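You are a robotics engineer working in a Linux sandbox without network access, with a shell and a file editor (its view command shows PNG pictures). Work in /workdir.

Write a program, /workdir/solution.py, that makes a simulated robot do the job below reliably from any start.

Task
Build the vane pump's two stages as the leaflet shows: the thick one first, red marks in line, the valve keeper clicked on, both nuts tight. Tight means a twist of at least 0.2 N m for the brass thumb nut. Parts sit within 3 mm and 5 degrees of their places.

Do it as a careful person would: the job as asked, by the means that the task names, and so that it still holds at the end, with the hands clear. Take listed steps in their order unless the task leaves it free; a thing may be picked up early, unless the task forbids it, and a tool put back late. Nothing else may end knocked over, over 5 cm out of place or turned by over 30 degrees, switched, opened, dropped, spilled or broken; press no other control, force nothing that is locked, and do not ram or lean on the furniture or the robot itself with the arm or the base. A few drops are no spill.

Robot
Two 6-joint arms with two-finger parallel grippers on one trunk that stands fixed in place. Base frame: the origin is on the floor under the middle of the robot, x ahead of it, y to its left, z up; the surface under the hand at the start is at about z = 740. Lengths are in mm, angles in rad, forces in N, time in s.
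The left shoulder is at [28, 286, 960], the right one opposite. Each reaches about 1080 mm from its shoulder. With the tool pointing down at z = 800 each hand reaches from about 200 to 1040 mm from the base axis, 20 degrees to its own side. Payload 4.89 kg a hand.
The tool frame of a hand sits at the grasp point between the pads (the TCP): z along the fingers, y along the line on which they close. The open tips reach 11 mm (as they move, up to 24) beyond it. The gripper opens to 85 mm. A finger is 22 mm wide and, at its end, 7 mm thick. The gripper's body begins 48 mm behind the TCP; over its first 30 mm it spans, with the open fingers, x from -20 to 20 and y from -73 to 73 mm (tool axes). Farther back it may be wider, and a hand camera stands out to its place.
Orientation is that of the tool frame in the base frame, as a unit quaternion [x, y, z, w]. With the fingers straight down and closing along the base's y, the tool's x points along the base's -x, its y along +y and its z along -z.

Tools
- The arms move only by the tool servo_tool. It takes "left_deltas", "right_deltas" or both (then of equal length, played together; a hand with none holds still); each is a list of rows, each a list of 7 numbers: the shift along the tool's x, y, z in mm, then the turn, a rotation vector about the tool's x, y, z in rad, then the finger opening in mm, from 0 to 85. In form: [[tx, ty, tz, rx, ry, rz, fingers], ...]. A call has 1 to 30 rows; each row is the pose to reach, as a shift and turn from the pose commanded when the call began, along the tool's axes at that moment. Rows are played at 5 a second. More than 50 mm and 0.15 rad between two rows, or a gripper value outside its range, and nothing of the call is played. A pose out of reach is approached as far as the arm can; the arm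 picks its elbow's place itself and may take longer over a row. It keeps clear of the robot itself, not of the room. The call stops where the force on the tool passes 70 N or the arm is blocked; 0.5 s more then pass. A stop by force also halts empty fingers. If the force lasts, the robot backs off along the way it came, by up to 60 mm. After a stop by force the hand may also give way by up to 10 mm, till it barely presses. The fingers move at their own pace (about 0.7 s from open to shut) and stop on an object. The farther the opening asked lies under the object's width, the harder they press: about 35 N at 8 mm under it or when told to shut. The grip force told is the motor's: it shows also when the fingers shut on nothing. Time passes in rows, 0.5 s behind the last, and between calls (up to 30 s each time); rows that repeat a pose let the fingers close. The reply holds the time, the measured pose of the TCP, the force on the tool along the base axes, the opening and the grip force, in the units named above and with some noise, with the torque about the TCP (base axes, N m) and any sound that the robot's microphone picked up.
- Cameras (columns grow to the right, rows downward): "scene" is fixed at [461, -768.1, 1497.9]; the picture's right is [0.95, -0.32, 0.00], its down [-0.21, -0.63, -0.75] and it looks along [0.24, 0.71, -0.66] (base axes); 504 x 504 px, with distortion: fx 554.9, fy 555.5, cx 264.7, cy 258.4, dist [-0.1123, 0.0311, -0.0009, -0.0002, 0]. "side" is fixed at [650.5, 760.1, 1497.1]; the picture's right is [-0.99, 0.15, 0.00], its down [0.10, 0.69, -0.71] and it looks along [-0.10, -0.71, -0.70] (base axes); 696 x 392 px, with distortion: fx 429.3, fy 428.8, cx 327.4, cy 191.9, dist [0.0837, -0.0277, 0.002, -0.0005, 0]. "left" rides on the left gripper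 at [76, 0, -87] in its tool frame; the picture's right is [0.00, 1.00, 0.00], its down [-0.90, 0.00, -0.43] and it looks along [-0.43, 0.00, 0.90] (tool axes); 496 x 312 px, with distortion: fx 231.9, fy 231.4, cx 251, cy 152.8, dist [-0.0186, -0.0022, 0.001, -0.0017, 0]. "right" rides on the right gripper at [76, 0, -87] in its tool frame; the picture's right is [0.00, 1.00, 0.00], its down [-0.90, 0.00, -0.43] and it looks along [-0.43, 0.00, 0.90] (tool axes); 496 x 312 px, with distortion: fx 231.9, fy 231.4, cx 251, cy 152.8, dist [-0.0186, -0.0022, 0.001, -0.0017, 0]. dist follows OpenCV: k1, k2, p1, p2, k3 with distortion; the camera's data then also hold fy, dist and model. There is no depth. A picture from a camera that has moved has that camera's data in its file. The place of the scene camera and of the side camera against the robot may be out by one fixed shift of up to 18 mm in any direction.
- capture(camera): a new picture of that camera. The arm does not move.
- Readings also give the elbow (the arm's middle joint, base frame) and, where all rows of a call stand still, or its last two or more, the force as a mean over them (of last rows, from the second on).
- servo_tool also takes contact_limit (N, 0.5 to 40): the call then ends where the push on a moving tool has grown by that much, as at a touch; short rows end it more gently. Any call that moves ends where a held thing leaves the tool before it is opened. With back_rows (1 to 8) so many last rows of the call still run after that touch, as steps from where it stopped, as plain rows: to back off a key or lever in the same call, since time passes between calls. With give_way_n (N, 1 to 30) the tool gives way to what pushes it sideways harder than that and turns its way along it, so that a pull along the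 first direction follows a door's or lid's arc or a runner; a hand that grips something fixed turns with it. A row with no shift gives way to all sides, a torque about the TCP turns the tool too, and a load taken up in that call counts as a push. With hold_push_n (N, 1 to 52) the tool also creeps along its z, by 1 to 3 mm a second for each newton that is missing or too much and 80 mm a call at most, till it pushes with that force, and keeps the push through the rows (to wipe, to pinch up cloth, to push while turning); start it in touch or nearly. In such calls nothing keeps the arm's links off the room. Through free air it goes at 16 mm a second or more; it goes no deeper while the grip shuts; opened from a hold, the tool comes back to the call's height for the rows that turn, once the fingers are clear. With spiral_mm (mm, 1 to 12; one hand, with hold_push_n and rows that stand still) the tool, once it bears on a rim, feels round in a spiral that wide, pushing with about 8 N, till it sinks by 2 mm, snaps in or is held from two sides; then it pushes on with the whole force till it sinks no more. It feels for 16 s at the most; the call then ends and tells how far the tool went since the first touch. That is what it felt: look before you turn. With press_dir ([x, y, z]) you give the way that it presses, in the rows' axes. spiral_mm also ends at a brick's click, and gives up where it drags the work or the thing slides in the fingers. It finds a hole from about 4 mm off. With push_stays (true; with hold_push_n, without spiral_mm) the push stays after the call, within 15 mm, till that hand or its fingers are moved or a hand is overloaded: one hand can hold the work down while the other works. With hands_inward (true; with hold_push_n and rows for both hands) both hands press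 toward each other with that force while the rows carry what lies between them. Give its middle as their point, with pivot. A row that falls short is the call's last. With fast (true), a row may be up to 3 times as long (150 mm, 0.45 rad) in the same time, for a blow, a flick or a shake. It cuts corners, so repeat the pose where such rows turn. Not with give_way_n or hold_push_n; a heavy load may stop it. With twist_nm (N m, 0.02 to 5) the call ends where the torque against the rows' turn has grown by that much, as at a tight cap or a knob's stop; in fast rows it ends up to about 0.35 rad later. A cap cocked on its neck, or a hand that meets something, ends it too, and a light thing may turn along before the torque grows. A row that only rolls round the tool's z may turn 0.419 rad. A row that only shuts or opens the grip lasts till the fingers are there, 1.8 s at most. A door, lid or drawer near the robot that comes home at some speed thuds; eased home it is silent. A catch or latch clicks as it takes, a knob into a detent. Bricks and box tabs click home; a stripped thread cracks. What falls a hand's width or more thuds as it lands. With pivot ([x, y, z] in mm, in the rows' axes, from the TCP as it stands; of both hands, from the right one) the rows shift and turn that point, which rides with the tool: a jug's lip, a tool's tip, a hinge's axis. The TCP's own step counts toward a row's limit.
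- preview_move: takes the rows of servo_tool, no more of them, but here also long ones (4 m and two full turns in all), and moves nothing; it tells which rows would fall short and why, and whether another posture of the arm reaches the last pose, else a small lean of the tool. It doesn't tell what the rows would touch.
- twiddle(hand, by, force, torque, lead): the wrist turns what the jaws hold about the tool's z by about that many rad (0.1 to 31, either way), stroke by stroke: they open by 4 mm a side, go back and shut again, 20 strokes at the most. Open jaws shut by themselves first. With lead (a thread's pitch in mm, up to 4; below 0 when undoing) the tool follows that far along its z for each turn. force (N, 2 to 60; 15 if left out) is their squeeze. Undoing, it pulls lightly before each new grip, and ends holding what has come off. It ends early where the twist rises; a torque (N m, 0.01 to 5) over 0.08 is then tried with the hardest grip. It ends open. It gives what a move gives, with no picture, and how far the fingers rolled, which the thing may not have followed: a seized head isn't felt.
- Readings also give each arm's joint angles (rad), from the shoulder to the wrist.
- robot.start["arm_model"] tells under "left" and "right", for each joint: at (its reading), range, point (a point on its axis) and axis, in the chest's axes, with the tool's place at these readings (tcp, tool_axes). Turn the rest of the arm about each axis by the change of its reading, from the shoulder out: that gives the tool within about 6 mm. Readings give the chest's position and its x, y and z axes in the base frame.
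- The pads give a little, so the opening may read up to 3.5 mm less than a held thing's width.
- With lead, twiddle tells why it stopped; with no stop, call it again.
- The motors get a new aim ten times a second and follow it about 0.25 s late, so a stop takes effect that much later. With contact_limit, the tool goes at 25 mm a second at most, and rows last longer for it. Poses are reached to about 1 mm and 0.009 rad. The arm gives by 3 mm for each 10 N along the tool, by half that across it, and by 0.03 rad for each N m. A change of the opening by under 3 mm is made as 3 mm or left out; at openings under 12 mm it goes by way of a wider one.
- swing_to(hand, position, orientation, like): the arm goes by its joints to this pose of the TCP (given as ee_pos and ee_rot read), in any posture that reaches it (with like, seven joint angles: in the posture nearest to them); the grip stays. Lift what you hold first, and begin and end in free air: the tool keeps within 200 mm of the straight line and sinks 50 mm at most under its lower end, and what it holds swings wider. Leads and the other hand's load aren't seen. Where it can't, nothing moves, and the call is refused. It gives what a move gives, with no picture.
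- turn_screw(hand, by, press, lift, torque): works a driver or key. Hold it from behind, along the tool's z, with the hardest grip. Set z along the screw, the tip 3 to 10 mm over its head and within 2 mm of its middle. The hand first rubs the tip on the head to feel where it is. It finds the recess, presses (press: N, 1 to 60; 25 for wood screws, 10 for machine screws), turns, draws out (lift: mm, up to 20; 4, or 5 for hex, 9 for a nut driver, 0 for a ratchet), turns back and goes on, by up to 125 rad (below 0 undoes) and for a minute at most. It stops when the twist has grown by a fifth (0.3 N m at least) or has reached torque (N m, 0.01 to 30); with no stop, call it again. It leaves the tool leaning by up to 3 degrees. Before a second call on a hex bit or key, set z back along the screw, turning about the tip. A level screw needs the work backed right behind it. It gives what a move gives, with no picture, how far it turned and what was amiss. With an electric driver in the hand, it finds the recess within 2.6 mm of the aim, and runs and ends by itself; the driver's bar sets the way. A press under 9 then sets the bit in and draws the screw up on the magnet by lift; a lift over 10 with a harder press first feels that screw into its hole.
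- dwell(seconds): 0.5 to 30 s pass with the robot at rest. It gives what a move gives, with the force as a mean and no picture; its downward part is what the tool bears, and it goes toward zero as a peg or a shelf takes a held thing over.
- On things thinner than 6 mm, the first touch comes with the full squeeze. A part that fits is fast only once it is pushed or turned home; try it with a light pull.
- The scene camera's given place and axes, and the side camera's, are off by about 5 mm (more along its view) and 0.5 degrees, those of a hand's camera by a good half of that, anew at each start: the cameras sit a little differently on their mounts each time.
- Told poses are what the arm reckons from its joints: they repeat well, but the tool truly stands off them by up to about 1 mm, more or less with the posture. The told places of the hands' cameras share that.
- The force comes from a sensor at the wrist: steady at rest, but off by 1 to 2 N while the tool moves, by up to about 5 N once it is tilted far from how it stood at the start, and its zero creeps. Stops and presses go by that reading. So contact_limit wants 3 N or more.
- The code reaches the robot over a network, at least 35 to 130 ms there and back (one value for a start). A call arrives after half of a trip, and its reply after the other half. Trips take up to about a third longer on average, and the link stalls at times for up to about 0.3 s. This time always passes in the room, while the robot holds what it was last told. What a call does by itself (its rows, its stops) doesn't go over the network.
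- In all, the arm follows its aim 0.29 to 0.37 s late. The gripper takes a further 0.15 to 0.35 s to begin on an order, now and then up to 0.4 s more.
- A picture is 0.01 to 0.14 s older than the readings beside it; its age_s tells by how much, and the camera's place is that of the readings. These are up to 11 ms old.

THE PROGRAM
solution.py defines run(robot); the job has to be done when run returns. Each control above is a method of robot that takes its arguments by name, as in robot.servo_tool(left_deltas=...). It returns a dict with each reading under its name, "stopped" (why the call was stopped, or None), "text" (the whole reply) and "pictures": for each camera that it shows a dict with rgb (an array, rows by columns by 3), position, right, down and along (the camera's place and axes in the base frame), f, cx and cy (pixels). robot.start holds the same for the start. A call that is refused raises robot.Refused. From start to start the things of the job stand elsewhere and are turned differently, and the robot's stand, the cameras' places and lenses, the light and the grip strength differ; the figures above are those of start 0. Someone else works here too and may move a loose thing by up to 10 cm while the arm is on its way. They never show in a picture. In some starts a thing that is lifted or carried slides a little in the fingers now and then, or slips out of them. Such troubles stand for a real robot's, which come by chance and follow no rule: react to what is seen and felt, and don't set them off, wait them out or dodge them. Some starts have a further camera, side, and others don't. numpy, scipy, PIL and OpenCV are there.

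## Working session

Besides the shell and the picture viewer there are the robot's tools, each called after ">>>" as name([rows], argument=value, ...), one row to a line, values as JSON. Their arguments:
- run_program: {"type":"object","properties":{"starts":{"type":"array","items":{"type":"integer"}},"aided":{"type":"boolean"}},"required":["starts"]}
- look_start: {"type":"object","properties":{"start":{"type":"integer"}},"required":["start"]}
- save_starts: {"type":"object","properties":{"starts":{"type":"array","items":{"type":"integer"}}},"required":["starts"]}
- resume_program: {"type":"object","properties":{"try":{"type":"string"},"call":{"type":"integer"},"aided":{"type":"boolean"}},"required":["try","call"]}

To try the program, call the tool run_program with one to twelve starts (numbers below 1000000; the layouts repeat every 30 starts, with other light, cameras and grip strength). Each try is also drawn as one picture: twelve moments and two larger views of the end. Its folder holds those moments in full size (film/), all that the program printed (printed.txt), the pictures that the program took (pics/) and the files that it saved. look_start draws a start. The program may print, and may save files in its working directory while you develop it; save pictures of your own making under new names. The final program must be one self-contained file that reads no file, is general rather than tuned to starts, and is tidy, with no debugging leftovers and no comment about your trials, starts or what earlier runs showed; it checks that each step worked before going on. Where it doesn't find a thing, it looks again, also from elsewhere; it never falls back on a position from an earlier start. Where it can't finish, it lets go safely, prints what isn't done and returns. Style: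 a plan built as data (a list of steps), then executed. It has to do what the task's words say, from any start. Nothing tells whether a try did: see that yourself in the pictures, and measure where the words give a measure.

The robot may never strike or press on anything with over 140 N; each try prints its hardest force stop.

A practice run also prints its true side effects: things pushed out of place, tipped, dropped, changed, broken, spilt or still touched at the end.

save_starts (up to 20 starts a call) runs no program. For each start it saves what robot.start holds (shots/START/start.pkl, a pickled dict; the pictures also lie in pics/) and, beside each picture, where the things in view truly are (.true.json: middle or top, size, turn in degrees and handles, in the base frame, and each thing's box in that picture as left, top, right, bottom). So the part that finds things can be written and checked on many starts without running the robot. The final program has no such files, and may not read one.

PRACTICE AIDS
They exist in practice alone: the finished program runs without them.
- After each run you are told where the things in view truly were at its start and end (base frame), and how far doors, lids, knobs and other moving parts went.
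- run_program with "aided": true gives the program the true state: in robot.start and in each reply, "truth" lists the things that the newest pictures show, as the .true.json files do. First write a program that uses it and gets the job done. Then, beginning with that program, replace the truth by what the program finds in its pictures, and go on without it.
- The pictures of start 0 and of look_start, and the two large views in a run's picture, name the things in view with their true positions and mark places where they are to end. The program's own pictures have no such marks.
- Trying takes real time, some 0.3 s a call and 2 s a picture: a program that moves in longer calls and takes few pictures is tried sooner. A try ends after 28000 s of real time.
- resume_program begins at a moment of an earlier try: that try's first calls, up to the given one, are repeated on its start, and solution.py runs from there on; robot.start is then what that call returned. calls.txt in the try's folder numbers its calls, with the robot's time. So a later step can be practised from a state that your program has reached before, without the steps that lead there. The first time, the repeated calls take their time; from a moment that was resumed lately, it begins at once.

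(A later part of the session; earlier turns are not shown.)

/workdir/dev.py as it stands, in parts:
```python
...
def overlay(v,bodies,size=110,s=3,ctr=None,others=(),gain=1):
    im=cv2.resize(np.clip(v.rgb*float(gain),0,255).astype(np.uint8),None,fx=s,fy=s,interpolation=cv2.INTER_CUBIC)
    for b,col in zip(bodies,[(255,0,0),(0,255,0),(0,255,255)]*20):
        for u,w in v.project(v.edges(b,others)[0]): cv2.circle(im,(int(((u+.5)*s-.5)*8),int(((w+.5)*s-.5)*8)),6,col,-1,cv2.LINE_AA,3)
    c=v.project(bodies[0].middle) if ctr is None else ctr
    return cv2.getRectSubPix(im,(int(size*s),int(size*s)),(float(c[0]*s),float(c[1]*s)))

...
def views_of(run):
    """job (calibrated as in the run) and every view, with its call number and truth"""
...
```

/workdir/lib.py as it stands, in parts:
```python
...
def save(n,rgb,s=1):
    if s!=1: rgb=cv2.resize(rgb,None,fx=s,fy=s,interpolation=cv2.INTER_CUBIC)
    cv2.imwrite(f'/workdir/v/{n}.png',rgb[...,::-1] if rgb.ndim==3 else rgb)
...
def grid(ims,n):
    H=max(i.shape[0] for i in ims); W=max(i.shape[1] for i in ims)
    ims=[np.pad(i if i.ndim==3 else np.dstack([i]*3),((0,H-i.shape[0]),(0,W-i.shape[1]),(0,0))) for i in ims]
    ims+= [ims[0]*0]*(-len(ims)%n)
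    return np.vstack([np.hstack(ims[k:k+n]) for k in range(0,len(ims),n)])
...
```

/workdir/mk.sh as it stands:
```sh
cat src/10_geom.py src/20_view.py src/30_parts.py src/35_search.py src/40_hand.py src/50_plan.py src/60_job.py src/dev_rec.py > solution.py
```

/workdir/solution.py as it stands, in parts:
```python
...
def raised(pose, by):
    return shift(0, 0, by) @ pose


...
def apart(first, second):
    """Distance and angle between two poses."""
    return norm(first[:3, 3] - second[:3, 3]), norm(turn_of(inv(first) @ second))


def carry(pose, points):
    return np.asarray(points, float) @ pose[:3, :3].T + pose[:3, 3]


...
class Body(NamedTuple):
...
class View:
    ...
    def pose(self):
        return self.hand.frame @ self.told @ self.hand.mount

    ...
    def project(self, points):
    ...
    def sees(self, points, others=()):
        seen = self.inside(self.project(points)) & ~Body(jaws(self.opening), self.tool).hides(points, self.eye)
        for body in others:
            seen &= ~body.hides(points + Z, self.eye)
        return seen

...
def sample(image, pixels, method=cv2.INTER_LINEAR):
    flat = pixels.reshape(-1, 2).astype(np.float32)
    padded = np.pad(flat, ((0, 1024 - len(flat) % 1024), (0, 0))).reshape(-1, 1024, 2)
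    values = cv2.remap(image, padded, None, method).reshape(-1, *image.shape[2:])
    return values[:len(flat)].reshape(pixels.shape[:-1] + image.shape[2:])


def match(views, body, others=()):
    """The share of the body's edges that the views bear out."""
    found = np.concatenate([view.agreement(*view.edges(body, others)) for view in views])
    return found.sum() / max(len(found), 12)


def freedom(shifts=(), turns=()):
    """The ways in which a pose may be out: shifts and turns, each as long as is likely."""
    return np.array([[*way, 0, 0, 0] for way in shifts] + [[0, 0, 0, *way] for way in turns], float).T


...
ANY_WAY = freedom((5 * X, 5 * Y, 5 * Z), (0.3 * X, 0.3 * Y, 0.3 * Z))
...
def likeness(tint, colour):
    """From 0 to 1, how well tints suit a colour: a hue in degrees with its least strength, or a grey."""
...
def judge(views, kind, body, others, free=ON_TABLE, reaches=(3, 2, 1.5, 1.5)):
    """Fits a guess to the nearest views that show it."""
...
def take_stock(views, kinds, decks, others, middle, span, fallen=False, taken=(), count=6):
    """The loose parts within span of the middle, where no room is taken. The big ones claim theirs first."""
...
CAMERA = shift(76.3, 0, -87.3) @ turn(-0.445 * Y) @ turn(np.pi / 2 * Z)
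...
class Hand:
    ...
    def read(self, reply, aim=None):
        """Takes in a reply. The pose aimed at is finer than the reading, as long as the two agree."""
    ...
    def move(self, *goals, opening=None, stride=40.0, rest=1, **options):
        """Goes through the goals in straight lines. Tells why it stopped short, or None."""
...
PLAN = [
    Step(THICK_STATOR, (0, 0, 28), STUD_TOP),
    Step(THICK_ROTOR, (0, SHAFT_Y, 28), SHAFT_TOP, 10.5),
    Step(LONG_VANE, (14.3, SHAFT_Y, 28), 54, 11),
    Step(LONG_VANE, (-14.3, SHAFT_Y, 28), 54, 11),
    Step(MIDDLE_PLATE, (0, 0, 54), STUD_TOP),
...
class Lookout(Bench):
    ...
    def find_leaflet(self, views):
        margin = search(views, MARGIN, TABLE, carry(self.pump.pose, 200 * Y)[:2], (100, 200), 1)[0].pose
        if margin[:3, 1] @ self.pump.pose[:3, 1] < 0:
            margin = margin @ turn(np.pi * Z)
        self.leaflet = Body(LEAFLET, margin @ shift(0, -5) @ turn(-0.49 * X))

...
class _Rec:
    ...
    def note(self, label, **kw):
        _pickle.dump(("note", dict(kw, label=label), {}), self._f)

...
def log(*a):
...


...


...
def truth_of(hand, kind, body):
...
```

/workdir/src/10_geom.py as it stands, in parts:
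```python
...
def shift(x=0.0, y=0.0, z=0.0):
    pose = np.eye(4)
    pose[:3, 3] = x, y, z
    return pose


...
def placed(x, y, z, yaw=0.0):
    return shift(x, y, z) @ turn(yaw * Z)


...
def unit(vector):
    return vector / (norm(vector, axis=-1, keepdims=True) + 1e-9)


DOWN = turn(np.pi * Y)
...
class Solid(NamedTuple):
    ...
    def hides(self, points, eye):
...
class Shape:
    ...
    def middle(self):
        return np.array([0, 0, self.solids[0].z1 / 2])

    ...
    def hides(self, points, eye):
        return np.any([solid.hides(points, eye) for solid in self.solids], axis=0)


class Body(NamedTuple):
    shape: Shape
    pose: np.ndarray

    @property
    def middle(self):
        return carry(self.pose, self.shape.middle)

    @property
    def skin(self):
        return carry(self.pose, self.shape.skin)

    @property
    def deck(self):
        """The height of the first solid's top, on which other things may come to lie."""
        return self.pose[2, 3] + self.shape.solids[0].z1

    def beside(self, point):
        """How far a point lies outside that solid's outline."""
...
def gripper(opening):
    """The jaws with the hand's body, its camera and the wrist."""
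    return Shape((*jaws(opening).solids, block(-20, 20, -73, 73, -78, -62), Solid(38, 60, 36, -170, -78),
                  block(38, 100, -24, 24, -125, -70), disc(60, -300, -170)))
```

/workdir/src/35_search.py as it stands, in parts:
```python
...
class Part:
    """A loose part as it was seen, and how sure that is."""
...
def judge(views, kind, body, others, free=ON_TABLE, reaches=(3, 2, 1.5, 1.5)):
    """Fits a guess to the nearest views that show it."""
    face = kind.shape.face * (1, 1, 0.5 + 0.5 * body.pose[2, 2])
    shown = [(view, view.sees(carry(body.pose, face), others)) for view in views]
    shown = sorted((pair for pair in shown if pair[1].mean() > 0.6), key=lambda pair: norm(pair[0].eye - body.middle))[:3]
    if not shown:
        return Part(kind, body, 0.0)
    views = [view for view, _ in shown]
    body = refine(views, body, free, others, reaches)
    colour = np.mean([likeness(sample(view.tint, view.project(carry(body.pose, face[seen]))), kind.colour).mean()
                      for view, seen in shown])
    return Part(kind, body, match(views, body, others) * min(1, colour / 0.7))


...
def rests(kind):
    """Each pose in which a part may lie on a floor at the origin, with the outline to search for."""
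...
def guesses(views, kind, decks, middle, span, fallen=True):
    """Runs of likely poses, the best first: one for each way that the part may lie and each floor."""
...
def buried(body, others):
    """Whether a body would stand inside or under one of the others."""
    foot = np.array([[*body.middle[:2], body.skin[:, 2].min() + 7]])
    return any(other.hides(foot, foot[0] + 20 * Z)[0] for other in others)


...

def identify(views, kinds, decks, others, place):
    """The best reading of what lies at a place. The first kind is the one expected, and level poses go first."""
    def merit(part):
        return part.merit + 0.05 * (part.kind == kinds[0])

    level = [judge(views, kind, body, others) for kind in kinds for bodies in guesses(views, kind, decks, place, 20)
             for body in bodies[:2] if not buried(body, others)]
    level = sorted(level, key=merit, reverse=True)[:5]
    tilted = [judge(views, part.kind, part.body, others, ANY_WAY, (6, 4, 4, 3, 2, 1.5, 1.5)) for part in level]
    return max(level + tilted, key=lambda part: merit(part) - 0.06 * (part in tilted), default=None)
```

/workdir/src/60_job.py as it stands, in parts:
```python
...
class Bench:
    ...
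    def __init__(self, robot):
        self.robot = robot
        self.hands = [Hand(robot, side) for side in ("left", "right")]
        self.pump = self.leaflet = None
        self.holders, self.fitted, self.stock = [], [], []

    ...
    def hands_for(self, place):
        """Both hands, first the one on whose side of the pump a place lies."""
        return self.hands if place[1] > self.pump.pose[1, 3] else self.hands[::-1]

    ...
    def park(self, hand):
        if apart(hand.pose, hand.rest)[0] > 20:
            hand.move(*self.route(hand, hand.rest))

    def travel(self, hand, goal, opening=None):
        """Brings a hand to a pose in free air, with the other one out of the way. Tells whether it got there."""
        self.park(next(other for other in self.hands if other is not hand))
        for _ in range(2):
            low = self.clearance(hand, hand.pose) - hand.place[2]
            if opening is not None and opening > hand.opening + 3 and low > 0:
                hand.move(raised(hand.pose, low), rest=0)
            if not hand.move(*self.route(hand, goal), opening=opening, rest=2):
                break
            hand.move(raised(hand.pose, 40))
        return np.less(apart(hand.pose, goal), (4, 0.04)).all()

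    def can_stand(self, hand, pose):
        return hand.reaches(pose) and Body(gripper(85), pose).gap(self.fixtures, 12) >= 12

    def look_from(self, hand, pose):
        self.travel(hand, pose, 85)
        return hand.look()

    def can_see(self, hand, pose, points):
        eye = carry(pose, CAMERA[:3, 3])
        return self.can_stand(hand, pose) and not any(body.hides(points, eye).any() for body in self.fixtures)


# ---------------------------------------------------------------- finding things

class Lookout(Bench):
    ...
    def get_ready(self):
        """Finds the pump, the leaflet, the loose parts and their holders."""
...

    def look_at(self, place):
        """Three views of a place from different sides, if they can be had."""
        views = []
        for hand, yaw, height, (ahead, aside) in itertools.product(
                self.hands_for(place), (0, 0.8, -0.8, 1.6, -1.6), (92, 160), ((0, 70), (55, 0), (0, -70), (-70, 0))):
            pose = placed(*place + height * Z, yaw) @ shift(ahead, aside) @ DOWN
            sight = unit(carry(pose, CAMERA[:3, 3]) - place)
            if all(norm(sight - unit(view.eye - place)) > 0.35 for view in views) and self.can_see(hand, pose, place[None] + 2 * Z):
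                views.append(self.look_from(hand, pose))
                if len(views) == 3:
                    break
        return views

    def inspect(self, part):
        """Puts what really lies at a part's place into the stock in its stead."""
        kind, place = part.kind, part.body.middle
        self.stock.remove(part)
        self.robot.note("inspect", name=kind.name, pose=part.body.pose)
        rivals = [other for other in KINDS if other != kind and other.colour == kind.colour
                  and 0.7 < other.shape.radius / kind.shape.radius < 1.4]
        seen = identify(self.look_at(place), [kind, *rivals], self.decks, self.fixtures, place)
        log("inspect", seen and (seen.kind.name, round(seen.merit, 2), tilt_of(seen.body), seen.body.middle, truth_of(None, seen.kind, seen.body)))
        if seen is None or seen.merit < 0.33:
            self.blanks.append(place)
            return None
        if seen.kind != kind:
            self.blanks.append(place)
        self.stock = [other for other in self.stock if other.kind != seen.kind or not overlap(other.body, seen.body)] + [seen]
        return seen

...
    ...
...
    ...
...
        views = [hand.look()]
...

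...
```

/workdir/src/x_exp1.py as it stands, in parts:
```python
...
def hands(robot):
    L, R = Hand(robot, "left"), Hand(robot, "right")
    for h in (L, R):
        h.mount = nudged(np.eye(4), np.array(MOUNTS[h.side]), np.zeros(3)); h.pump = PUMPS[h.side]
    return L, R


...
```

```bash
            stands = ((hand, level @ placed(0, -out, height, np.pi / 2 + yaw) @ DOWN) for hand in self.hands_for(side[:3, 3])
                      for out, height in ((70, 110), (40, 90), (110, 190)) for yaw in (0, 0.5, -0.5))
            stand = next((stand for stand in stands if self.can_see(*stand, wall)), None)
            if stand is None:
                continue
            view = self.look_from(*stand)
            seen = judge([view], part.kind, Body(part.kind.shape, side), self.fixtures)
            log("mark", round(seen.merit, 2), round(redness(view, seen.body), 2))
            if seen.merit < 0.3:
                return False
            if redness(view, seen.body) > 0.25:
                part.body = Body(part.kind.shape, side)
                return True
            plain.append(side)
        if len(plain) == 1:
            part.body = Body(part.kind.shape, plain[0] @ turn(np.pi * Z))
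        return len(plain) == 1


# ---------------------------------------------------------------- choosing a grip

class Hold(NamedTuple):
    """A way to move a part: the tool in the part's frame, the width gripped, the part's pose before and after."""
    cost: float
    hand: Hand
    tool: np.ndarray
    width: float
    start: np.ndarray
    end: np.ndarray
    to_seat: bool = False


def pinch(tips, lean, width):
    """The tool's pose with its finger tips at a point, leaning about y; the camera is on the side of -x."""
    return shift(*tips) @ turn(lean * Y) @ DOWN @ shift(0, 0, -tip_reach(width))


def pinch_frames(part):
    """Frames on the part whose y is a line that the fingers can close along, and whose z points up."""
    x, y, z = part.body.pose[:3, :3].T
    if part.kind.shape.solids[0].r == part.kind.shape.solids[0].a and (abs(z[2]) < 0.8 or not part.kind.period):
        x = unit(np.cross(z, Z)) if abs(z[2]) < 0.999 else x
        axes = [turn(spin * z)[:3, :3] @ x for spin in np.arange(6) * np.pi / 6] if abs(z[2]) > 0.8 else [x, z]
    else:
        axes = [x, y, z]
    for axis in (sign * axis for axis in axes if abs(axis[2]) < 0.55 for sign in (1, -1)):
        ahead = unit(np.cross(axis, Z))
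        frame = facing(ahead, np.cross(ahead, axis))
        skin = carry(inv(frame), part.body.skin)
        if np.ptp(skin[:, 1]) < 70:
            yield frame @ shift(*(skin.min(0) + skin.max(0)) / 2), np.ptp(skin, axis=0) / 2


class Planner(Lookout):
    """Chooses the hand and the grip."""

    def __init__(self, robot):
        super().__init__(robot)
        self.misses = []

    def effort(self, hand, pose, width, spare, others):
        """How little a tool pose is to be liked: it is tight, twists the wrist, points the camera outward or has failed."""
        posture = hand.posture(pose)
        if not (hand.reaches(pose) and hand.reaches(raised(pose, 60))):
            return np.inf
        shut = Body(jaws(round(width)), pose)
        gap = min(Body(gripper(round(width + spare)), pose).gap(others, 12), shut.gap(others, 12),
                  min(body.distance(posture.joints, 80) for body in (self.pump, self.leaflet)) - 60)
        tight = max(0, 0.4 - min(gap, shut.skin[:, 2].min() - TABLE))
        outward = pose[:2, 0] @ unit(pose[:2, 3] - (400, self.pump.pose[1, 3]))
        missed = sum(np.less(apart(pose, miss), (5, 0.15)).all() for miss in self.misses)
        return (12 - gap) * 0.3 + 30 * tight + abs(posture.roll) ** 3 / 15 + 0.5 * outward + 20 * missed

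    def hand_cost(self, hand, place):
        return 0.02 * max(0, -hand.sign * (place[1] - self.pump.pose[1, 3])) + (apart(hand.pose, hand.rest)[0] < 20)

    def plan_fitting(self, part, step):
        """The best hold that takes an upright part straight to its seat."""
        kind, grip, others = part.kind, GRIPS[part.kind], self.obstacles(but=part)
        starts = [part.body.pose @ spin for spin in kind.turns]
        seats = [self.pump.pose @ shift(*step.seat) @ spin for spin in kind.turns]
        asides = (0, 10, -10, 22, -22) if kind.shape.radius > 40 else (0,)
        ways = sorted((25 * abs(lean) + 0.4 * abs(aside) + 4 * higher + self.hand_cost(hand, part.body.middle), lean, aside, higher, index, flip)
                      for lean in (0, 0.2, -0.2, 0.4, -0.4) for aside in asides for higher in (0, 1, 2)
                      for index, hand in enumerate(self.hands) for flip in (0, np.pi)[:1 + bool(kind.period)])
        best = Hold(np.inf, *[None] * 5)
        for cost, lean, aside, higher, index, flip in ways:
            if cost >= min(best.cost, 25):
                break
            hand, tips = self.hands[index], grip.tips + higher + 11 * abs(np.sin(lean))
            if tips - 11 * abs(np.sin(lean)) + max(0, 11 - kind.shape.solids[0].a) * abs(np.sin(lean)) > kind.shape.solids[0].z1 - 2:
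                continue
            tool = shift(grip.aside + aside, 0, tips) @ turn((grip.lean + lean) * Y) @ turn(flip * Z) @ pinch((0, 0, 0), 0, grip.width)
            taking = [self.effort(hand, pose @ tool, grip.width, 12, others) for pose in starts]
            if cost + min(taking) >= best.cost:
                continue
            leaving = [self.effort(hand, raised(pose, step.short) @ tool, grip.width, 7, self.fixtures)
                       if hand.reaches(raised(pose @ tool, STUD_TOP + 12 - step.seat[2])) else np.inf for pose in seats]
            hold = Hold(cost + min(taking) + min(leaving), hand, tool, grip.width, starts[np.argmin(taking)], seats[np.argmin(leaving)], True)
            best = min(best, hold, key=lambda hold: hold.cost)
        return best

    def plan_righting(self, part):
        """The best hold that brings a part into the open and, by a quarter turn, nearer to standing upright."""
        others, holds = self.obstacles(but=part), []
        for (frame, (length, width, height)), hand in itertools.product(pinch_frames(part), self.hands):
            ways = [(lean, aside, 0, 8 * abs(lean) + 0.2 * abs(aside)) for lean in (0, 0.4, -0.4) for aside in (0, 0.5 * length + 3, -0.5 * length - 3)]
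            ways += [(lean, min(length - 0.7 - 11 * np.cos(lean), 11 - length), np.pi / 2, extra) for lean, extra in ((-0.52, 0), (-0.4, 3))]
            for lean, aside, quarter, cost in ways:
                depth = max(0.7 + 11 * abs(np.sin(lean)) - height, -3)
                pose = frame @ pinch((aside, 0, depth), lean, 2 * width)
                end = turn(quarter * Y) @ inv(frame) @ part.body.pose
                upright = abs(end[2, 2]) if part.kind.reversible else end[2, 2]
                cost += 35 * round(1 - upright) + self.hand_cost(hand, frame[:3, 3]) + self.effort(hand, pose, 2 * width, 12, others)
                holds.append(Hold(cost, hand, inv(part.body.pose) @ pose, 2 * width, part.body.pose, end))
        best = min(holds, key=lambda hold: hold.cost, default=Hold(np.inf, *[None] * 5))
        return best if best.cost == np.inf else best._replace(end=self.free_place(best.hand, Body(part.kind.shape, best.end), best.tool, best.width, others, part.body.middle))

    def free_place(self, hand, body, tool, width, others, near):
        """A pose on the open table at which the hand can set a body down that is held and turned like this."""
        level = shift(*-body.middle[:2], TABLE - body.skin[:, 2].min()) @ body.pose
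        spots = [self.pump.pose[:3, 3] + (ahead, aside, 0) for ahead in range(-200, 101, 30) for aside in range(-390, 331, 30)]
        size = norm(body.skin - body.middle, axis=1).max()
        rooms = [min(other.distance(spot + np.outer((3, 10), Z), 200) for other in others) - size for spot in spots]
        costs = [0.02 * norm((spot - near)[:2]) + 0.3 * max(0, 45 - room) + self.hand_cost(hand, spot) for spot, room in zip(spots, rooms)]
        best, least = None, np.inf
        for index in np.argsort(costs)[:25]:
            for yaw in np.arange(12) * np.pi / 6 if costs[index] < least else ():
                pose = placed(*spots[index][:2], 0, yaw) @ level
                heading = hand.posture(pose @ tool).heading
                cost = costs[index] + self.effort(hand, pose @ tool, width, 12, others) + 4 * abs((pose @ tool)[:2, 2] @ (np.cos(heading), np.sin(heading)))
                if cost < least:
                    best, least = pose, cost
        if best is None:
            raise Stuck("no free place is within reach")
        return best

    def plan(self, part, step):
        hold = self.plan_fitting(part, step) if part.body.pose[2, 2] > 0.85 else None
        if hold is None or hold.cost > 30:
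            righting = self.plan_righting(part)
            hold = righting if hold is None or righting.cost + 15 < hold.cost else hold
        if hold.cost == np.inf:
            raise Stuck(f"the {part.kind.name} is out of reach")
        log("hold", hold.hand.side, round(hold.cost, 1), "seat" if hold.to_seat else ("to", hold.end[:3, 3], round(hold.end[2, 2], 1)), "width", round(hold.width, 1), "tool", hold.tool[:3, 3], hold.tool[:3, 2].round(2).tolist())
        return hold


# ---------------------------------------------------------------- building

class Builder(Planner):
    """Carries out the steps."""

    def pick_up(self, part, hold):
        """Takes the part, if it is still where it was seen. Tells whether it is in the fingers."""
        hand, kind, goal = hold.hand, part.kind, hold.start @ hold.tool
        up = unit(np.cross(np.cross(goal[:3, 1], Z), goal[:3, 1]))
        over = part.body.skin[:, 2].max() - Body(jaws(round(hold.width)), goal).skin[:, 2].min()
        over = min(over, 15)
        if not self.travel(hand, shift(*up * (over + 28)) @ goal, hold.width + 12):
            self.misses.append(goal)
            return False
        self.robot.note("hover", name=kind.name, pose=hold.start)
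        seen = judge([hand.look()], kind, Body(kind.shape, hold.start), self.fixtures, freedom((3 * X, 3 * Y)), (5, 3, 2, 1.5, 1.5))
        log("hover", round(seen.merit, 2), seen.body.middle - part.body.middle)
        if seen.merit < min(0.35, 0.7 * part.merit) or apart(seen.body.pose, hold.start)[0] > 3.5:
            self.misses.append(goal)
            return False
        planned, goal = goal, seen.body.pose @ hold.tool
        hand.move(shift(*up * (over + 4)) @ goal, rest=0)
        hand.move(goal, stride=5, contact_limit=5, rest=2)
        self.robot.note("around", name=kind.name, pose=seen.body.pose)
        hand.look()
        if apart(hand.pose, goal)[0] < 2.5:
            hand.grip(hold.width - 9)
            log("grip", hand.opening, hand.reply[hand.side + "_finger_force"], hand.force)
        else:
            log("descent stopped", hand.place - goal[:3, 3], hand.force)
        if not hand.asked + 2 < hand.opening < hold.width + 3:
            self.misses.append(planned)
            hand.grip(hold.width + 12)
            hand.move(shift(*up * (over + 10)) @ hand.pose)
            return False
        held = inv(hold.tool)
        held[[0, 2], 3] = (inv(hand.pose) @ seen.body.pose)[[0, 2], 3]
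        hand.held = Body(kind.shape, held)
        self.stock.remove(part)
        hand.move(raised(hand.pose, 25), stride=10, rest=2)
        self.gauge(hand, kind)
        return True

    def gauge(self, hand, kind):
        """Sees how the part sits in the fingers."""
        self.robot.note("held", name=kind.name, H=hand.held.pose)
        views = [hand.look()]
        x, y, z = hand.pose[:3, :3].T
        body = refine(views, Body(kind.shape, hand.pose @ hand.held.pose), freedom((x, 0.2 * y, 1.5 * Z), (0.02 * y, 0.005 * z)),
                      self.fixtures, (6, 4, 3, 2, 1.5, 1.5))
        held = inv(hand.pose) @ body.pose
        log("gauge", held[:3, 3] - hand.held.pose[:3, 3], np.degrees(turn_of(held @ inv(hand.held.pose))), round(match(views, body, self.fixtures), 2), truth_of(hand, kind, body))
        hand.held = Body(kind.shape, held)

    def put_down(self, hand, kind, pose):
        """Sets the held part on the table."""
        goal = pose @ inv(hand.held.pose)
        self.travel(hand, raised(goal, 14))
        self.robot.note("down", name=kind.name, H=hand.held.pose)
        hand.look()
        hand.move(raised(goal, -3), stride=3, contact_limit=3.5)
        log("down", hand.place - goal[:3, 3], hand.force, hand.reply["stopped"])
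        self.stock.append(Part(kind, Body(kind.shape, pose), 1.0))
        self.let_go(hand, 12)

    def set_aside(self, hand, kind):
        """Sets the held part down as it is, on the nearest free place."""
        body = Body(kind.shape, hand.pose @ hand.held.pose)
        self.put_down(hand, kind, self.free_place(hand, body, inv(hand.held.pose), hand.opening, self.obstacles(), hand.place))

    def let_go(self, hand, spare=7):
        hand.held = None
        hand.grip(hand.opening + spare)
        hand.move(raised(hand.pose, 32), stride=16)

    def insert(self, hand, step, seat):
        """Brings the held part down its guide. Tells whether it got there."""
        entry = step.entry - step.seat[2]
        for twist in (0, 0.012, -0.012, 0):
            target = seat @ turn(twist * Z)
            if not self.travel(hand, raised(target, STUD_TOP + 12 - step.seat[2]) @ inv(hand.held.pose)):
                return False
            self.gauge(hand, step.kind)
            goal = raised(target, step.short) @ inv(hand.held.pose)
            hand.move(raised(goal, entry - step.short + 4), stride=15)
            for _ in range(3):
                stopped = hand.move(raised(goal, 0 if step.short > 8 else -2), stride=4, contact_limit=6)
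                hand.look()
                left = hand.place[2] - goal[2, 3]
                log("lower", bool(stopped), hand.place - goal[:3, 3], hand.force, heard(hand))
                if left < 1.5:
                    return True
                hand.play([hand.pose] * 3, hold_push_n=10, spiral_mm=3, press_dir=(-hand.pose[2, :3]).tolist())
                hand.look()
                log("spiral", hand.place - goal[:3, 3], hand.force, (hand.reply["stopped"] or "")[28:70])
                if hand.place[2] - goal[2, 3] < 1.5:
                    return True
                if hand.place[2] - goal[2, 3] > left - 1.5:
                    break
                goal = at_height(hand.pose, goal[2, 3])
        return False

    def sits(self, hand, kind, seat):
        """Whether the part is seen on its seat."""
        self.robot.note("placed", name=kind.name, pose=seat)
        views = [hand.look()]
        seen = judge(views, kind, Body(kind.shape, seat), self.fixtures, freedom((X, Y, 2 * Z)), (3, 2, 1.5))
        log("placed", seen.body.pose[:3, 3] - seat[:3, 3], round(seen.merit, 2), truth_of(hand, kind, Body(kind.shape, seat)))
        return seen.merit > 0.2 and apart(seen.body.pose, seat)[0] < 3

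    def click(self, hold, step):
        """Presses the keeper home with the shut fingers."""
        hand, goal = hold.hand, hold.end @ pinch(step.kind.shape.height * Z, 0, 0)
        hand.move(raised(goal, 12), opening=0, stride=15, rest=4)
        hand.move(raised(goal, -2), stride=3, contact_limit=4)
        clicked = any("snap" in hand.play([hand.pose] * 6, hold_push_n=force)["text"] for force in (30, 36, 44))
        log("press", clicked, hand.place - goal[:3, 3])
        hand.move(raised(hand.pose, 30), stride=10)
        if not clicked:
            raise Stuck("the valve keeper did not click")

    def tighten(self, hold, step):
        """Runs the nut down its stud until the twist is reached."""
        hand = hold.hand
        goal = hold.end @ pinch((GRIPS[step.kind].tips + step.short) * Z, 0, hold.width)
        hand.move(goal, opening=hold.width + 8, stride=8, contact_limit=8)
        for _ in range(8):
            reply = hand.read(self.robot.twiddle(hand=hand.side, by=31, lead=PITCH, torque=TWIST))
            hand.asked = min(hand.opening, 85)
            log("twiddle", reply["fingers rolled"], reply["stopped"], hand.place - hold.end[:3, 3], heard(hand))
            if "torque" in (reply["stopped"] or ""):
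                break
        hand.move(raised(hand.pose, 32), stride=16)
        if "torque" not in (reply["stopped"] or "") or not self.sits(hand, step.kind, hold.end):
            raise Stuck("a thumb nut did not get tight")

    def fit(self, step):
        """Brings a part to its seat. One that has moved, fallen or slipped is found and taken anew."""
        kind, self.blanks, self.misses = step.kind, [], []
        for _ in range(16):
            part = self.find(kind)
            hold = self.plan(part, step)
            hand = hold.hand
            try:
                if not self.pick_up(part, hold):
                    continue
                if not hold.to_seat:
                    self.put_down(hand, kind, hold.end)
                    continue
                if not self.insert(hand, step, hold.end):
                    self.set_aside(hand, kind)
                    continue
            except Slipped:
                self.blanks = []
                log("SLIPPED", hand.place)
            place = hand.place
            self.let_go(hand)
            resting = raised(hold.end, step.short if step.finish else 0)
            if hold.to_seat and norm((place - hold.end[:3, 3])[:2]) < 45 and self.sits(hand, kind, resting):
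                if step.finish:
                    getattr(self, step.finish)(hold, step)
                self.fitted.append(Body(kind.shape, hold.end))
                return
            self.seek_near(kind, place)
        raise Stuck(f"the {kind.name} did not go in")

    def withdraw(self):
        """Sets down what a hand still holds and takes both hands away."""
        for hand in self.hands:
            with suppress(Stuck, Slipped, self.robot.Refused):
                if hand.held:
                    self.set_aside(hand, PLAN[len(self.fitted)].kind)
            with suppress(Slipped, self.robot.Refused):
                self.park(hand)


def run(robot):
    builder = Builder(robot)
    try:
        builder.get_ready()
        for step in PLAN:
            log("=====", step.kind.name, "call", robot.n)
            builder.fit(step)
        print("The pump is built.")
    except (Stuck, robot.Refused) as trouble:
        print(f"Stopped: {trouble}. Not fitted: {', '.join(step.kind.name for step in PLAN[len(builder.fitted):])}.")
    builder.withdraw()
EOF
python - <<'EOF'
p='/workdir/src/50_plan.py'; s=open(p).read()
s=s.replace(', "let_sink")',')').replace('finish: str = "let_go"','finish: str = None')
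open(p,'w').write(s)
p='/workdir/src/10_geom.py'; s=open(p).read()
s=s.replace("import itertools\nfrom dataclasses import dataclass, field\n","import itertools\nfrom contextlib import suppress\nfrom dataclasses import dataclass\n").replace("from scipy import fft, ndimage","from scipy import ndimage")
open(p,'w').write(s)
p='/workdir/src/dev_rec.py'; s=open(p).read()
s=s.replace('''    print(*[np.round(x, 1).tolist() if isinstance(x, np.ndarray) else x for x in a], file=_logf, flush=True)''','''    def nice(x):
        if isinstance(x, np.ndarray): return np.round(x, 1).tolist()
        if isinstance(x, (list, tuple)): return [nice(y) for y in x]
        return float(x) if isinstance(x, np.floating) else x
    print(*[nice(x) for x in a], file=_logf, flush=True)


def tilt_of(body):
    return round(float(np.degrees(np.arccos(np.clip(body.pose[2, 2], -1, 1)))))


def truth_all(kind):
    return "TRUE", [(t["centre"], t["tilt"]) for t in _last.get("truth") or [] if kind.name in t["name"]]''')
open(p,'w').write(s)
EOF
sed -i 's/S.Job(/S.Builder(/g' dev.py; sh mk.sh; python -c "import solution"; grep -n "fft" solution.py
```

```text
(no output)
```

```bash
cd /workdir; cat > t17.py <<'EOF'
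import solution as S, numpy as np, sys, time
from dev import *
np.set_printoptions(precision=1,suppress=True,linewidth=200)
res={}
for run in sys.argv[1:]:
    job,V=views_of(run)
    W=[v for v in V if v.n<=52]; cal={s:[v for v in W if v.hand.side==s][:5] for s in('left','right')}
    W=[v for v in W if v not in cal[v.hand.side]]
    job.find_leaflet(W); t0=time.time()
    b=S.take_stock(W,[S.VANE_BLOCK],[],job.fixtures,job.pump.pose[:2,3]+(10,-50),(320,540))
    lv=[t['centre'] for v in W for t in v.truth if t['name']=='long vane']
    print(run,'block',[(round(p.merit,2),p.body.middle) for p in b],'vane in block frame',S.carry(np.linalg.inv(b[0].body.pose),lv[0]) if b else None,round(time.time()-t0,1))
    i=0
    for v in V:
        if v.note and v.note['label']=='placed':
            st=S.PLAN[i]; i+=1; seat=v.note['pose']
            def f(pose,v=v):
                p=S.judge([v],st.kind,S.Body(st.kind.shape,pose),job.fixtures,S.freedom((S.X,S.Y,2*S.Z)),(3,2,1.5)); return p.merit,S.apart(p.body.pose,pose)[0]
            res.setdefault(st.kind.name,[]).append([*f(seat),*f(S.raised(seat,5)),*f(S.raised(seat,10))])
            job.fitted.append(S.Body(st.kind.shape,seat))
np.set_printoptions(precision=2)
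for k,r in res.items(): r=np.array(r); print(f'{k:15}',len(r),'merit',r[:,0].min().round(2),r[:,0].mean().round(2),'off',r[:,1].max().round(1),'| +5',r[:,2].max().round(2),r[:,3].min().round(1),'| +10',r[:,4].max().round(2),r[:,5].min().round(1))
EOF
python t17.py 018_start3 018_start7 018_start8 018_start9 018_start11 018_start12 017_start0 017_start1 017_start2
```

```text
018_start3 block [(np.float64(0.71), array([ 529.6, -193. ,  747.5]))] vane in block frame [60.  -0.3 20.5] 0.8
018_start7 block [(np.float64(0.69), array([ 515. , -208.6,  747.4]))] vane in block frame [59.6  1.3 20.6] 0.8
018_start8 block [(np.float64(0.72), array([ 536.7, -241.5,  747.5]))] vane in block frame [59.7 -0.4 20.5] 0.7
018_start9 block [(np.float64(0.71), array([ 553.1, -182.6,  747.1]))] vane in block frame [59.6 -0.2 20.9] 0.7
018_start11 block [(np.float64(0.66), array([ 657.7, -218. ,  747. ]))] vane in block frame [59.5 -0.7 21. ] 0.7
018_start12 block [(np.float64(0.72), array([ 427.9, -190.3,  747.5]))] vane in block frame [59.4 -0.  20.5] 0.7
017_start0 block [(np.float64(0.58), array([ 500.8, -228.8,  747.5]))] vane in block frame [59.5  0.7 20.5] 0.7
017_start1 block [(np.float64(0.67), array([ 576.9, -295.9,  747.1]))] vane in block frame [59.6 -0.2 20.9] 0.7
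017_start2 block [(np.float64(0.67), array([572.3, -48.7, 747.5]))] vane in block frame [60.  -1.2 20.5] 0.7
thick stator    9 merit 0.54 0.59 off 1.0 | +5 0.66 3.6 | +10 0.65 6.4
thick rotor     9 merit 0.64 0.69 off 0.8 | +5 0.73 2.6 | +10 0.71 1.6
long vane       18 merit 0.0 0.17 off 1.5 | +5 0.41 0.0 | +10 0.23 0.0
middle plate    9 merit 0.52 0.62 off 1.1 | +5 0.69 3.9 | +10 0.67 1.8
thin stator     9 merit 0.52 0.58 off 1.4 | +5 0.66 3.7 | +10 0.55 1.5
thin rotor      9 merit 0.79 0.83 off 1.7 | +5 0.85 2.3 | +10 0.37 0.4
short vane      17 merit 0.0 0.3 off 1.4 | +5 0.41 0.1 | +10 0.39 0.2
end plate       8 merit 0.5 0.55 off 1.2 | +5 0.59 4.4 | +10 0.42 2.3
exhaust valve   8 merit 0.4 0.47 off 1.2 | +5 0.51 2.1 | +10 0.05 0.2
valve keeper    8 merit 0.66 0.69 off 1.6 | +5 0.56 0.4 | +10 0.46 1.9
spacer sleeve   16 merit 0.42 0.47 off 1.2 | +5 0.53 0.2 | +10 0.17 0.2
oil baffle      6 merit 0.68 0.72 off 0.8 | +5 0.76 4.3 | +10 0.28 0.3
thumb nut       12 merit 0.58 0.63 off 1.1 | +5 0.66 1.8 | +10 0.31 1.4
inlet strainer  6 merit 0.76 0.78 off 1.1 | +5 0.8 0.9 | +10 0.28 0.4
```

```bash
cd /workdir; cat > t18.py <<'EOF'
import solution as S, numpy as np, sys, time
from dev import *
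ims=[]
for run in sys.argv[1:]:
    job,V=views_of(run); i=0
    for v in V:
        if v.note and v.note['label']=='placed':
            st=S.PLAN[i]; i+=1; seat=v.note['pose']; b=S.Body(st.kind.shape,seat)
            if 'vane' in st.kind.name:
                face=S.carry(seat,st.kind.shape.face)
                print(v.sees(face).mean().round(2),v.sees(face,job.fixtures).mean().round(2),S.likeness(S.sample(v.tint,v.project(face)),st.kind.colour).mean().round(2),round(S.match([v],b,job.fixtures),2))
                ims.append(overlay(v,[b],60,4,ctr=v.project(face.mean(0)),others=job.fixtures,gain=1.4))
            job.fitted.append(b)
save('a',grid(ims,4))
EOF
python t18.py 018_start3 018_start7 018_start8
```

```text
1.0 0.78 0.81 0.27
1.0 0.22 0.1 -0.06
1.0 0.52 0.15 0.08
1.0 1.0 0.91 0.34
1.0 0.84 0.95 0.36
1.0 0.22 0.11 -0.08
1.0 1.0 0.9 0.22
1.0 1.0 0.94 0.33
1.0 0.67 0.55 0.32
1.0 0.22 0.18 0.02
1.0 0.75 0.69 0.31
1.0 1.0 0.98 0.4
```

View /workdir/v/a.png

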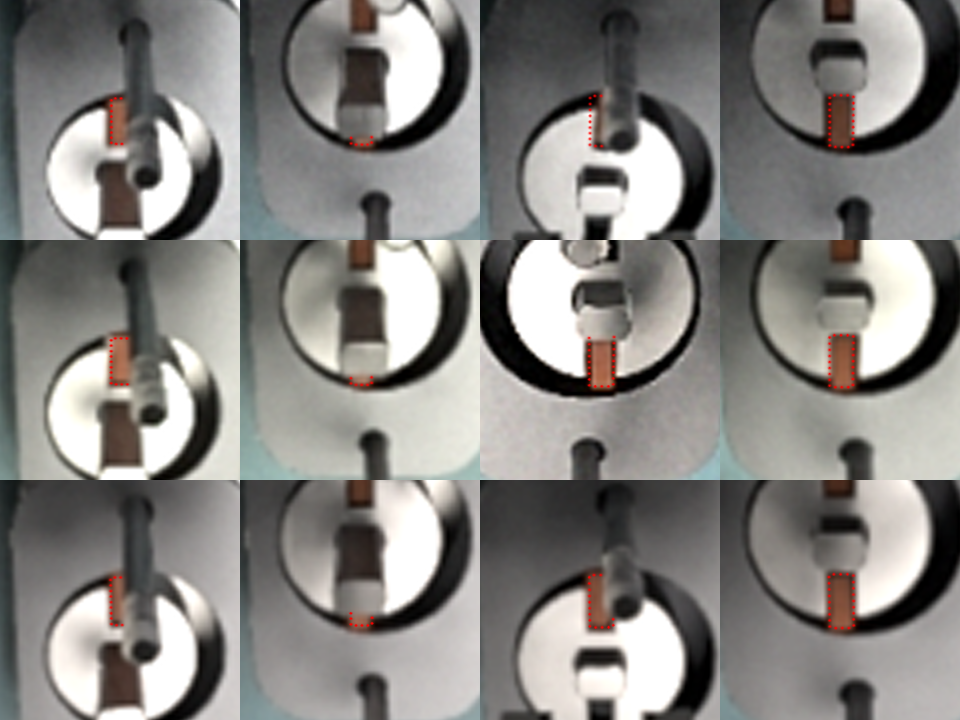

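```bash
cd /workdir; python - <<'EOF'
p='src/60_job.py'; s=open(p).read()
a=s.index('    def can_see'); b=s.index('# ---------------------------------------------------------------- finding things')
s=s[:a]+'''    def can_see(self, hand, pose, points):
        hidden = [body.hides(points + Z, carry(pose, CAMERA[:3, 3])) for body in self.fixtures]
        return np.any(hidden, axis=0).mean() < 0.25 and self.can_stand(hand, pose)


'''+s[b:]
a=s.index('    def look_at'); b=s.index('    def inspect')
s=s[:a]+'''    def look_at(self, body, count):
        """Views of a body from different sides, as many as can be had."""
        views, points = [], body.face
        place = np.array([*body.middle[:2], points[:, 2].mean()])
        for hand, height, yaw, (ahead, aside) in itertools.product(
                self.hands_for(place + (0, 60 * self.busy.sign, 0)), (90, 150), (0, 0.8, -0.8, 1.6, -1.6),
                ((0, 65), (0, -65), (55, 0), (-70, 0))):
            pose = placed(*place + height * Z, yaw) @ shift(ahead, aside) @ DOWN
            sight = unit(carry(pose, CAMERA[:3, 3]) - place)
            if all(norm(sight - unit(view.eye - place)) > 0.35 for view in views) and self.can_see(hand, pose, points):
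                views.append(self.look_from(hand, pose))
                if len(views) == count:
                    break
        return views

'''+s[b:]
s=s.replace("identify(self.look_at(place), [kind, *rivals], self.decks, self.fixtures, place)","identify(self.look_at(part.body, 3), part, rivals, self.decks, self.fixtures)")
s=s.replace('''        self.pump = self.leaflet = None
''','''        self.busy = self.hands[0]
        self.pump = self.leaflet = None
''')
s=s.replace('''        self.park(next(other for other in self.hands if other is not hand))
''','''        self.park(next(other for other in self.hands if other is not hand))
        self.busy = hand
''')
s=s.replace("+ (apart(hand.pose, hand.rest)[0] < 20)","+ (hand is not self.busy)")
s=s.replace('''        """Both hands, first the one on whose side of the pump a place lies."""
        return self.hands if place[1] > self.pump.pose[1, 3] else self.hands[::-1]''','''        """Both hands, first the one on whose side of the pump a place lies; near the middle, the one at work."""
        return self.hands if place[1] + 40 * self.busy.sign > self.pump.pose[1, 3] else self.hands[::-1]''')
s=s.replace("self.hands_for(place + (0, 60 * self.busy.sign, 0)), (90","self.hands_for(place), (90")
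a=s.index('    def sits'); b=s.index('    def click')
s=s[:a]+'''    def sits(self, kind, seat):
        """Whether the part is seen on its seat."""
        self.robot.note("placed", name=kind.name, pose=seat)
        views = self.look_at(Body(kind.shape, seat), 2)
        seen = max((judge(views, kind, Body(kind.shape, raised(seat, height)), self.fixtures, freedom((X, Y, 2 * Z)))
                    for height in (0, 4, 8, 12)), key=lambda seen: seen.merit)
        log("placed", len(views), seen.body.pose[:3, 3] - seat[:3, 3], round(seen.merit, 2), truth_of(None, kind, Body(kind.shape, seat)))
        return seen.merit > 0.2 and apart(seen.body.pose, seat)[0] < 3

'''+s[b:]
s=s.replace("self.sits(hand, ","self.sits(")
s=s.replace('''        hand.move(raised(goal, 12), opening=0, stride=15, rest=4)
''','''        self.travel(hand, raised(goal, 50), 0)
        hand.move(raised(goal, 12), stride=15, rest=2)
''')
s=s.replace('''        hand.move(goal, opening=hold.width + 8, stride=8, contact_limit=8)
''','''        self.travel(hand, raised(goal, 25), hold.width + 10)
        hand.move(goal, stride=5, contact_limit=8)
''')
s=s.replace('''        self.stock.append(Part(kind, Body(kind.shape, pose), 1.0))
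''','''        if kind.reversible and pose[2, 2] < -0.5:
            pose = pose @ shift(0, 0, kind.shape.height) @ DOWN
        self.stock.append(Part(kind, Body(kind.shape, pose), 0.5))
''')
open(p,'w').write(s)
p='src/10_geom.py'; s=open(p).read()
s=s.replace('''    @property
    def deck(self):''','''    @property
    def face(self):
        """Points that show its colour from above: on its top, or half way down if it lies on its side."""
        return carry(self.pose, self.shape.face * (1, 1, 0.5 + 0.5 * np.round(self.pose[2, 2])))

    @property
    def deck(self):''')
open(p,'w').write(s)
p='src/35_search.py'; s=open(p).read()
s=s.replace('''    face = kind.shape.face * (1, 1, 0.5 + 0.5 * body.pose[2, 2])
    shown = [(view, view.sees(carry(body.pose, face), others)) for view in views]''','''    shown = [(view, view.sees(body.face, others)) for view in views]''')
s=s.replace('''view.project(carry(body.pose, face[seen]))), kind.colour).mean()
                      for view, seen in shown])''','''view.project(body.face[seen])), kind.colour).mean() for view, seen in shown])''')
a=s.index('def identify')
s=s[:a]+'''def identify(views, part, rivals, decks, others):
    """The best reading of what lies at a part's place. The part's own kind and level poses go first."""
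    def merit(seen):
        return seen.merit + 0.05 * (seen.kind == part.kind) - 0.06 * (seen not in level)

    level = [judge(views, kind, body, others) for kind in (part.kind, *rivals)
             for bodies in guesses(views, kind, decks, part.body.middle, 20) for body in bodies[:2] if not buried(body, others)]
    level = sorted(level, key=merit, reverse=True)[:5]
    tilted = [judge(views, seen.kind, seen.body, others, ANY_WAY, (6, 4, 4, 3, 2, 1.5, 1.5)) for seen in (*level, part)]
    return max(level + tilted, key=merit)
'''
open(p,'w').write(s)
p='src/60_job.py'; s=open(p).read()
s=s.replace('''        log("inspect", seen and (seen.kind.name, round(seen.merit, 2), tilt_of(seen.body), seen.body.middle, truth_of(None, seen.kind, seen.body)))
        if seen is None or seen.merit < 0.33:''','''        log("inspect", seen.kind.name, round(seen.merit, 2), tilt_of(seen.body), seen.body.middle, truth_of(None, seen.kind, seen.body))
        if seen.merit < 0.33:''')
open(p,'w').write(s)
EOF
sh mk.sh
cat > t19.py <<'EOF'
import solution as S, numpy as np, sys, time
from dev import *
S.log=lambda *a: print('   ',*[np.round(x,1).tolist() if isinstance(x,np.ndarray) else x for x in a])
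job,V=views_of('018_start3')
W=[v for v in V if v.n<=52]; cal={s:[v for v in W if v.hand.side==s][:5] for s in('left','right')}
W=[v for v in W if v not in cal[v.hand.side]]
it=iter([[v for v in W if v.hand.side=='right'],[v for v in W if v.hand.side=='left']])
job.find_pump=lambda:0; job.calibrate=lambda *a,**k:0; job.survey=lambda *a: next(it); t0=time.time(); job.get_ready(); print(time.time()-t0)
import pickle; pickle.dump((job.pump,job.leaflet,job.holders,job.stock),open('scene3.pkl','wb'))
for st in S.PLAN:
    part=[p for p in job.stock if p.kind==st.kind][0]; t0=time.time(); print(st.kind.name); job.plan(part,st); 
    keep=part.body
    for rest,_ in S.rests(st.kind)[1:]:
        part.body=S.Body(st.kind.shape,S.placed(*keep.middle[:2],740 if 'long' not in st.kind.name else 754,1.0)@rest); h=job.plan(part,st)
    job.stock.remove(part); job.fitted.append(S.Body(st.kind.shape,job.pump.pose@S.shift(*st.seat))); print('      t',round(time.time()-t0,1))
EOF
python t19.py 2>&1 | sed 's/np.float64//g; s/array//g' | cut -c1-200
```

```text
    holders [([ 529.56180913, -193.03606749,  740.54274488]), ([ 657.92989218, -153.5430129 ,  740.        ])] 19
23.14496397972107
thick stator
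    hold left 7.5 seat width 58 tool [-10.0, 0.0, 34.7] [0.0, 0.0, -1.0]
      t 0.1
thick rotor
    hold left 4.3 seat width 35.5 tool [-0.0, 0.0, 40.5] [0.0, 0.0, -1.0]
    hold left 1.0 ('to', ([450.37862417, 160.04688094, 765.60000003]), (-1.0)) width 35.8 tool [0.0, 17.4, -0.7] [-0.0, -0.87, 0.5]
    hold left 0.8 ('to', ([450.37862417, 160.04688094, 765.60000003]), (-1.0)) width 35.8 tool [-17.4, 0.0, -0.7] [0.87, -0.0, 0.5]
      t 1.4
long vane
    hold right 4.7 seat width 5 tool [2.3, -0.0, 41.9] [0.03, 0.0, -1.0]
    hold right 11.5 ('to', ([ 420.37862417, -109.95311906,  765.00000002]), (-1.0)) width 12.0 tool [-0.0, 25.3, -1.4] [0.0, -0.87, 0.5]
    hold right 12.1 ('to', ([ 420.37862417, -109.95311906,  765.00000002]), (-1.0)) width 5.0 tool [-21.8, 0.0, -1.4] [0.87, -0.0, 0.5]
      t 1.6
long vane
    hold right 4.8 seat width 5 tool [2.3, 0.0, 41.9] [0.03, 0.0, -1.0]
    hold right 11.5 ('to', ([420.37862417, -79.95311906, 765.00000002]), (-1.0)) width 12.0 tool [-0.0, 25.3, -1.4] [0.0, -0.87, 0.5]
    hold right 12.1 ('to', ([420.37862417, -79.95311906, 765.00000002]), (-1.0)) width 5.0 tool [-21.8, 0.0, -1.4] [0.87, -0.0, 0.5]
      t 1.4
middle plate
    hold left 4.7 seat width 58 tool [0.0, -0.0, 21.7] [-0.0, 0.0, -1.0]
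      t 0.0
thin stator
    hold left 2.5 seat width 58 tool [-0.0, 0.0, 25.7] [0.0, 0.0, -1.0]
      t 0.0
thin rotor
    hold right 4.2 seat width 35.5 tool [-0.0, 0.0, 32.5] [0.0, 0.0, -1.0]
    hold right 0.7 ('to', ([480.37862417,  10.04688094, 757.60000002]), (-1.0)) width 35.8 tool [0.0, 17.4, -4.3] [-0.0, -0.87, 0.5]
    hold right 1.1 ('to', ([480.37862417,  10.04688094, 757.60000002]), (-1.0)) width 35.8 tool [-17.4, 0.0, -4.3] [0.87, -0.0, 0.5]
      t 1.3
short vane
    hold right 4.0 seat width 5 tool [2.3, -0.0, 33.9] [0.03, 0.0, -1.0]
    hold right 0.7 ('to', ([450.37862417, -49.95311906, 757.00000002]), (-1.0)) width 12.0 tool [0.0, 25.3, -5.6] [0.0, -0.87, 0.5]
    hold right 1.2 ('to', ([480.37862417, -49.95311906, 757.00000002]), (-1.0)) width 5.0 tool [-21.8, 0.0, -5.6] [0.87, -0.0, 0.5]
      t 1.4
short vane
    hold right 4.0 seat width 5 tool [2.3, 0.0, 33.9] [0.03, 0.0, -1.0]
    hold right 1.6 ('to', ([ 720.37862417, -319.95311906,  757.00000002]), (-1.0)) width 12.0 tool [0.0, 25.3, -5.6] [0.0, -0.87, 0.5]
    hold right 1.4 ('to', ([ 720.37862417, -319.95311906,  757.00000002]), (-1.0)) width 5.0 tool [-21.8, 0.0, -5.6] [0.87, -0.0, 0.5]
      t 0.9
end plate
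    hold left 4.2 seat width 58 tool [0.0, -0.0, 21.7] [-0.0, 0.0, -1.0]
      t 0.0
exhaust valve
    hold right 2.9 seat width 12 tool [-0.0, 0.0, 28.9] [0.0, 0.0, -1.0]
    hold right 2.7 ('to', ([ 659.38622374, -261.67200701,  743.41645717]), (0.9)) width 18.9 tool [0.0, 23.8, 11.3] [-0.0, -0.99, -0.15]
    hold right 0.6 ('to', ([ 659.38622374, -261.67200701,  743.41645717]), (0.9)) width 18.9 tool [0.0, -23.8, 11.3] [0.0, 0.99, -0.15]
    hold right 35.6 ('to', ([ 690.37862417, -265.45311907,  749.46720398]), (-0.0)) width 18.9 tool [-0.0, -13.1, -16.7] [0.0, 0.5, 0.87]
      t 2.2
valve keeper
    hold right 2.3 seat width 14 tool [-0.0, 0.0, 27.9] [0.0, 0.0, -1.0]
    hold right 2.9 ('to', ([ 450.37862417, -319.95311906,  740.        ]), (1.0)) width 13.9 tool [0.0, 20.8, 22.6] [0.0, -0.87, -0.5]
    hold right 0.7 ('to', ([ 450.37862417, -319.95311906,  740.        ]), (1.0)) width 13.9 tool [0.0, -20.8, 22.6] [-0.0, 0.87, -0.5]
    hold right 35.7 ('to', ([ 687.37862416, -325.14927149,  746.96659583]), (-0.0)) width 13.9 tool [-0.0, -15.7, -15.8] [0.0, 0.5, 0.87]
      t 2.0
spacer sleeve
    hold right 2.7 seat width 14 tool [-0.0, 0.0, 36.9] [0.0, 0.0, -1.0]
    hold right 1.1 ('to', ([420.37862417,  10.04688094, 766.00000003]), (-1.0)) width 13.9 tool [-0.0, 20.8, -1.4] [-0.0, -0.87, 0.5]
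      t 0.7
spacer sleeve
    hold right 2.4 seat width 14 tool [-0.0, 0.0, 36.9] [0.0, 0.0, -1.0]
    hold right 6.6 ('to', ([ 720.37862417, -259.95311906,  740.        ]), (1.0)) width 13.9 tool [0.0, 21.0, 24.7] [-0.0, -0.92, -0.39]
      t 1.0
oil baffle
    hold right 4.6 seat width 44 tool [-0.0, 0.0, 21.9] [0.0, 0.0, -1.0]
      t 0.0
thumb nut
    hold right 0.6 seat width 25.5 tool [-0.0, 0.0, 29.4] [0.0, 0.0, -1.0]
    hold right 0.6 ('to', ([ 600.37862417, -319.95311906,  756.00000002]), (-1.0)) width 25.5 tool [0.0, 18.2, -6.4] [-0.0, -0.87, 0.5]
      t 0.5
thumb nut
    hold right 0.6 seat width 25.5 tool [-0.0, 0.0, 29.4] [0.0, 0.0, -1.0]
    hold right 4.9 ('to', ([ 720.37862417, -259.95311906,  756.00000002]), (-1.0)) width 25.5 tool [0.0, 19.5, -4.3] [0.0, -0.92, 0.39]
      t 0.8
inlet strainer
    hold right 8.1 seat width 22 tool [-4.9, 0.0, 49.3] [0.2, 0.0, -0.98]
    hold right 2.5 ('to', ([480.37862417, -47.84814497, 741.11877721]), (1.0)) width 21.9 tool [0.0, 17.2, 35.3] [0.0, -0.79, -0.61]
    hold right 6.7 ('to', ([480.37862417, -47.84814497, 741.11877721]), (1.0)) width 21.9 tool [0.0, -18.9, 32.8] [-0.0, 0.86, -0.51]
    hold right 36.2 ('to', ([480.37862417, -64.95311908, 750.97131421]), (-0.0)) width 21.9 tool [-10.6, -6.1, -3.4] [0.43, 0.25, 0.87]
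      t 3.6
```

```bash
cd /workdir; sed -i 's/block(38, 100, -24, 24, -125, -70)/block(45, 100, -24, 24, -125, -70)/' src/10_geom.py; sh mk.sh; cat > sm.sh <<'EOF'
# summary of a run's logs: only what is out of the ordinary
for d in runs/$1_start*; do echo "#### $d: $(tail -1 $d/printed.txt | cut -c1-110)"; awk '/^=====/{h=$0; p=0; next} /SLIPPED|DROP|seek|descent stopped|\[.to.,/ { if(!p) print h; p=1 } p && !/^(gauge|grip|lower|spiral|twiddle|press|mark|  !)/' $d/log.txt | cut -c1-${2:-190} | head -${3:-40}; done
EOF
```

```text
(no output)
```

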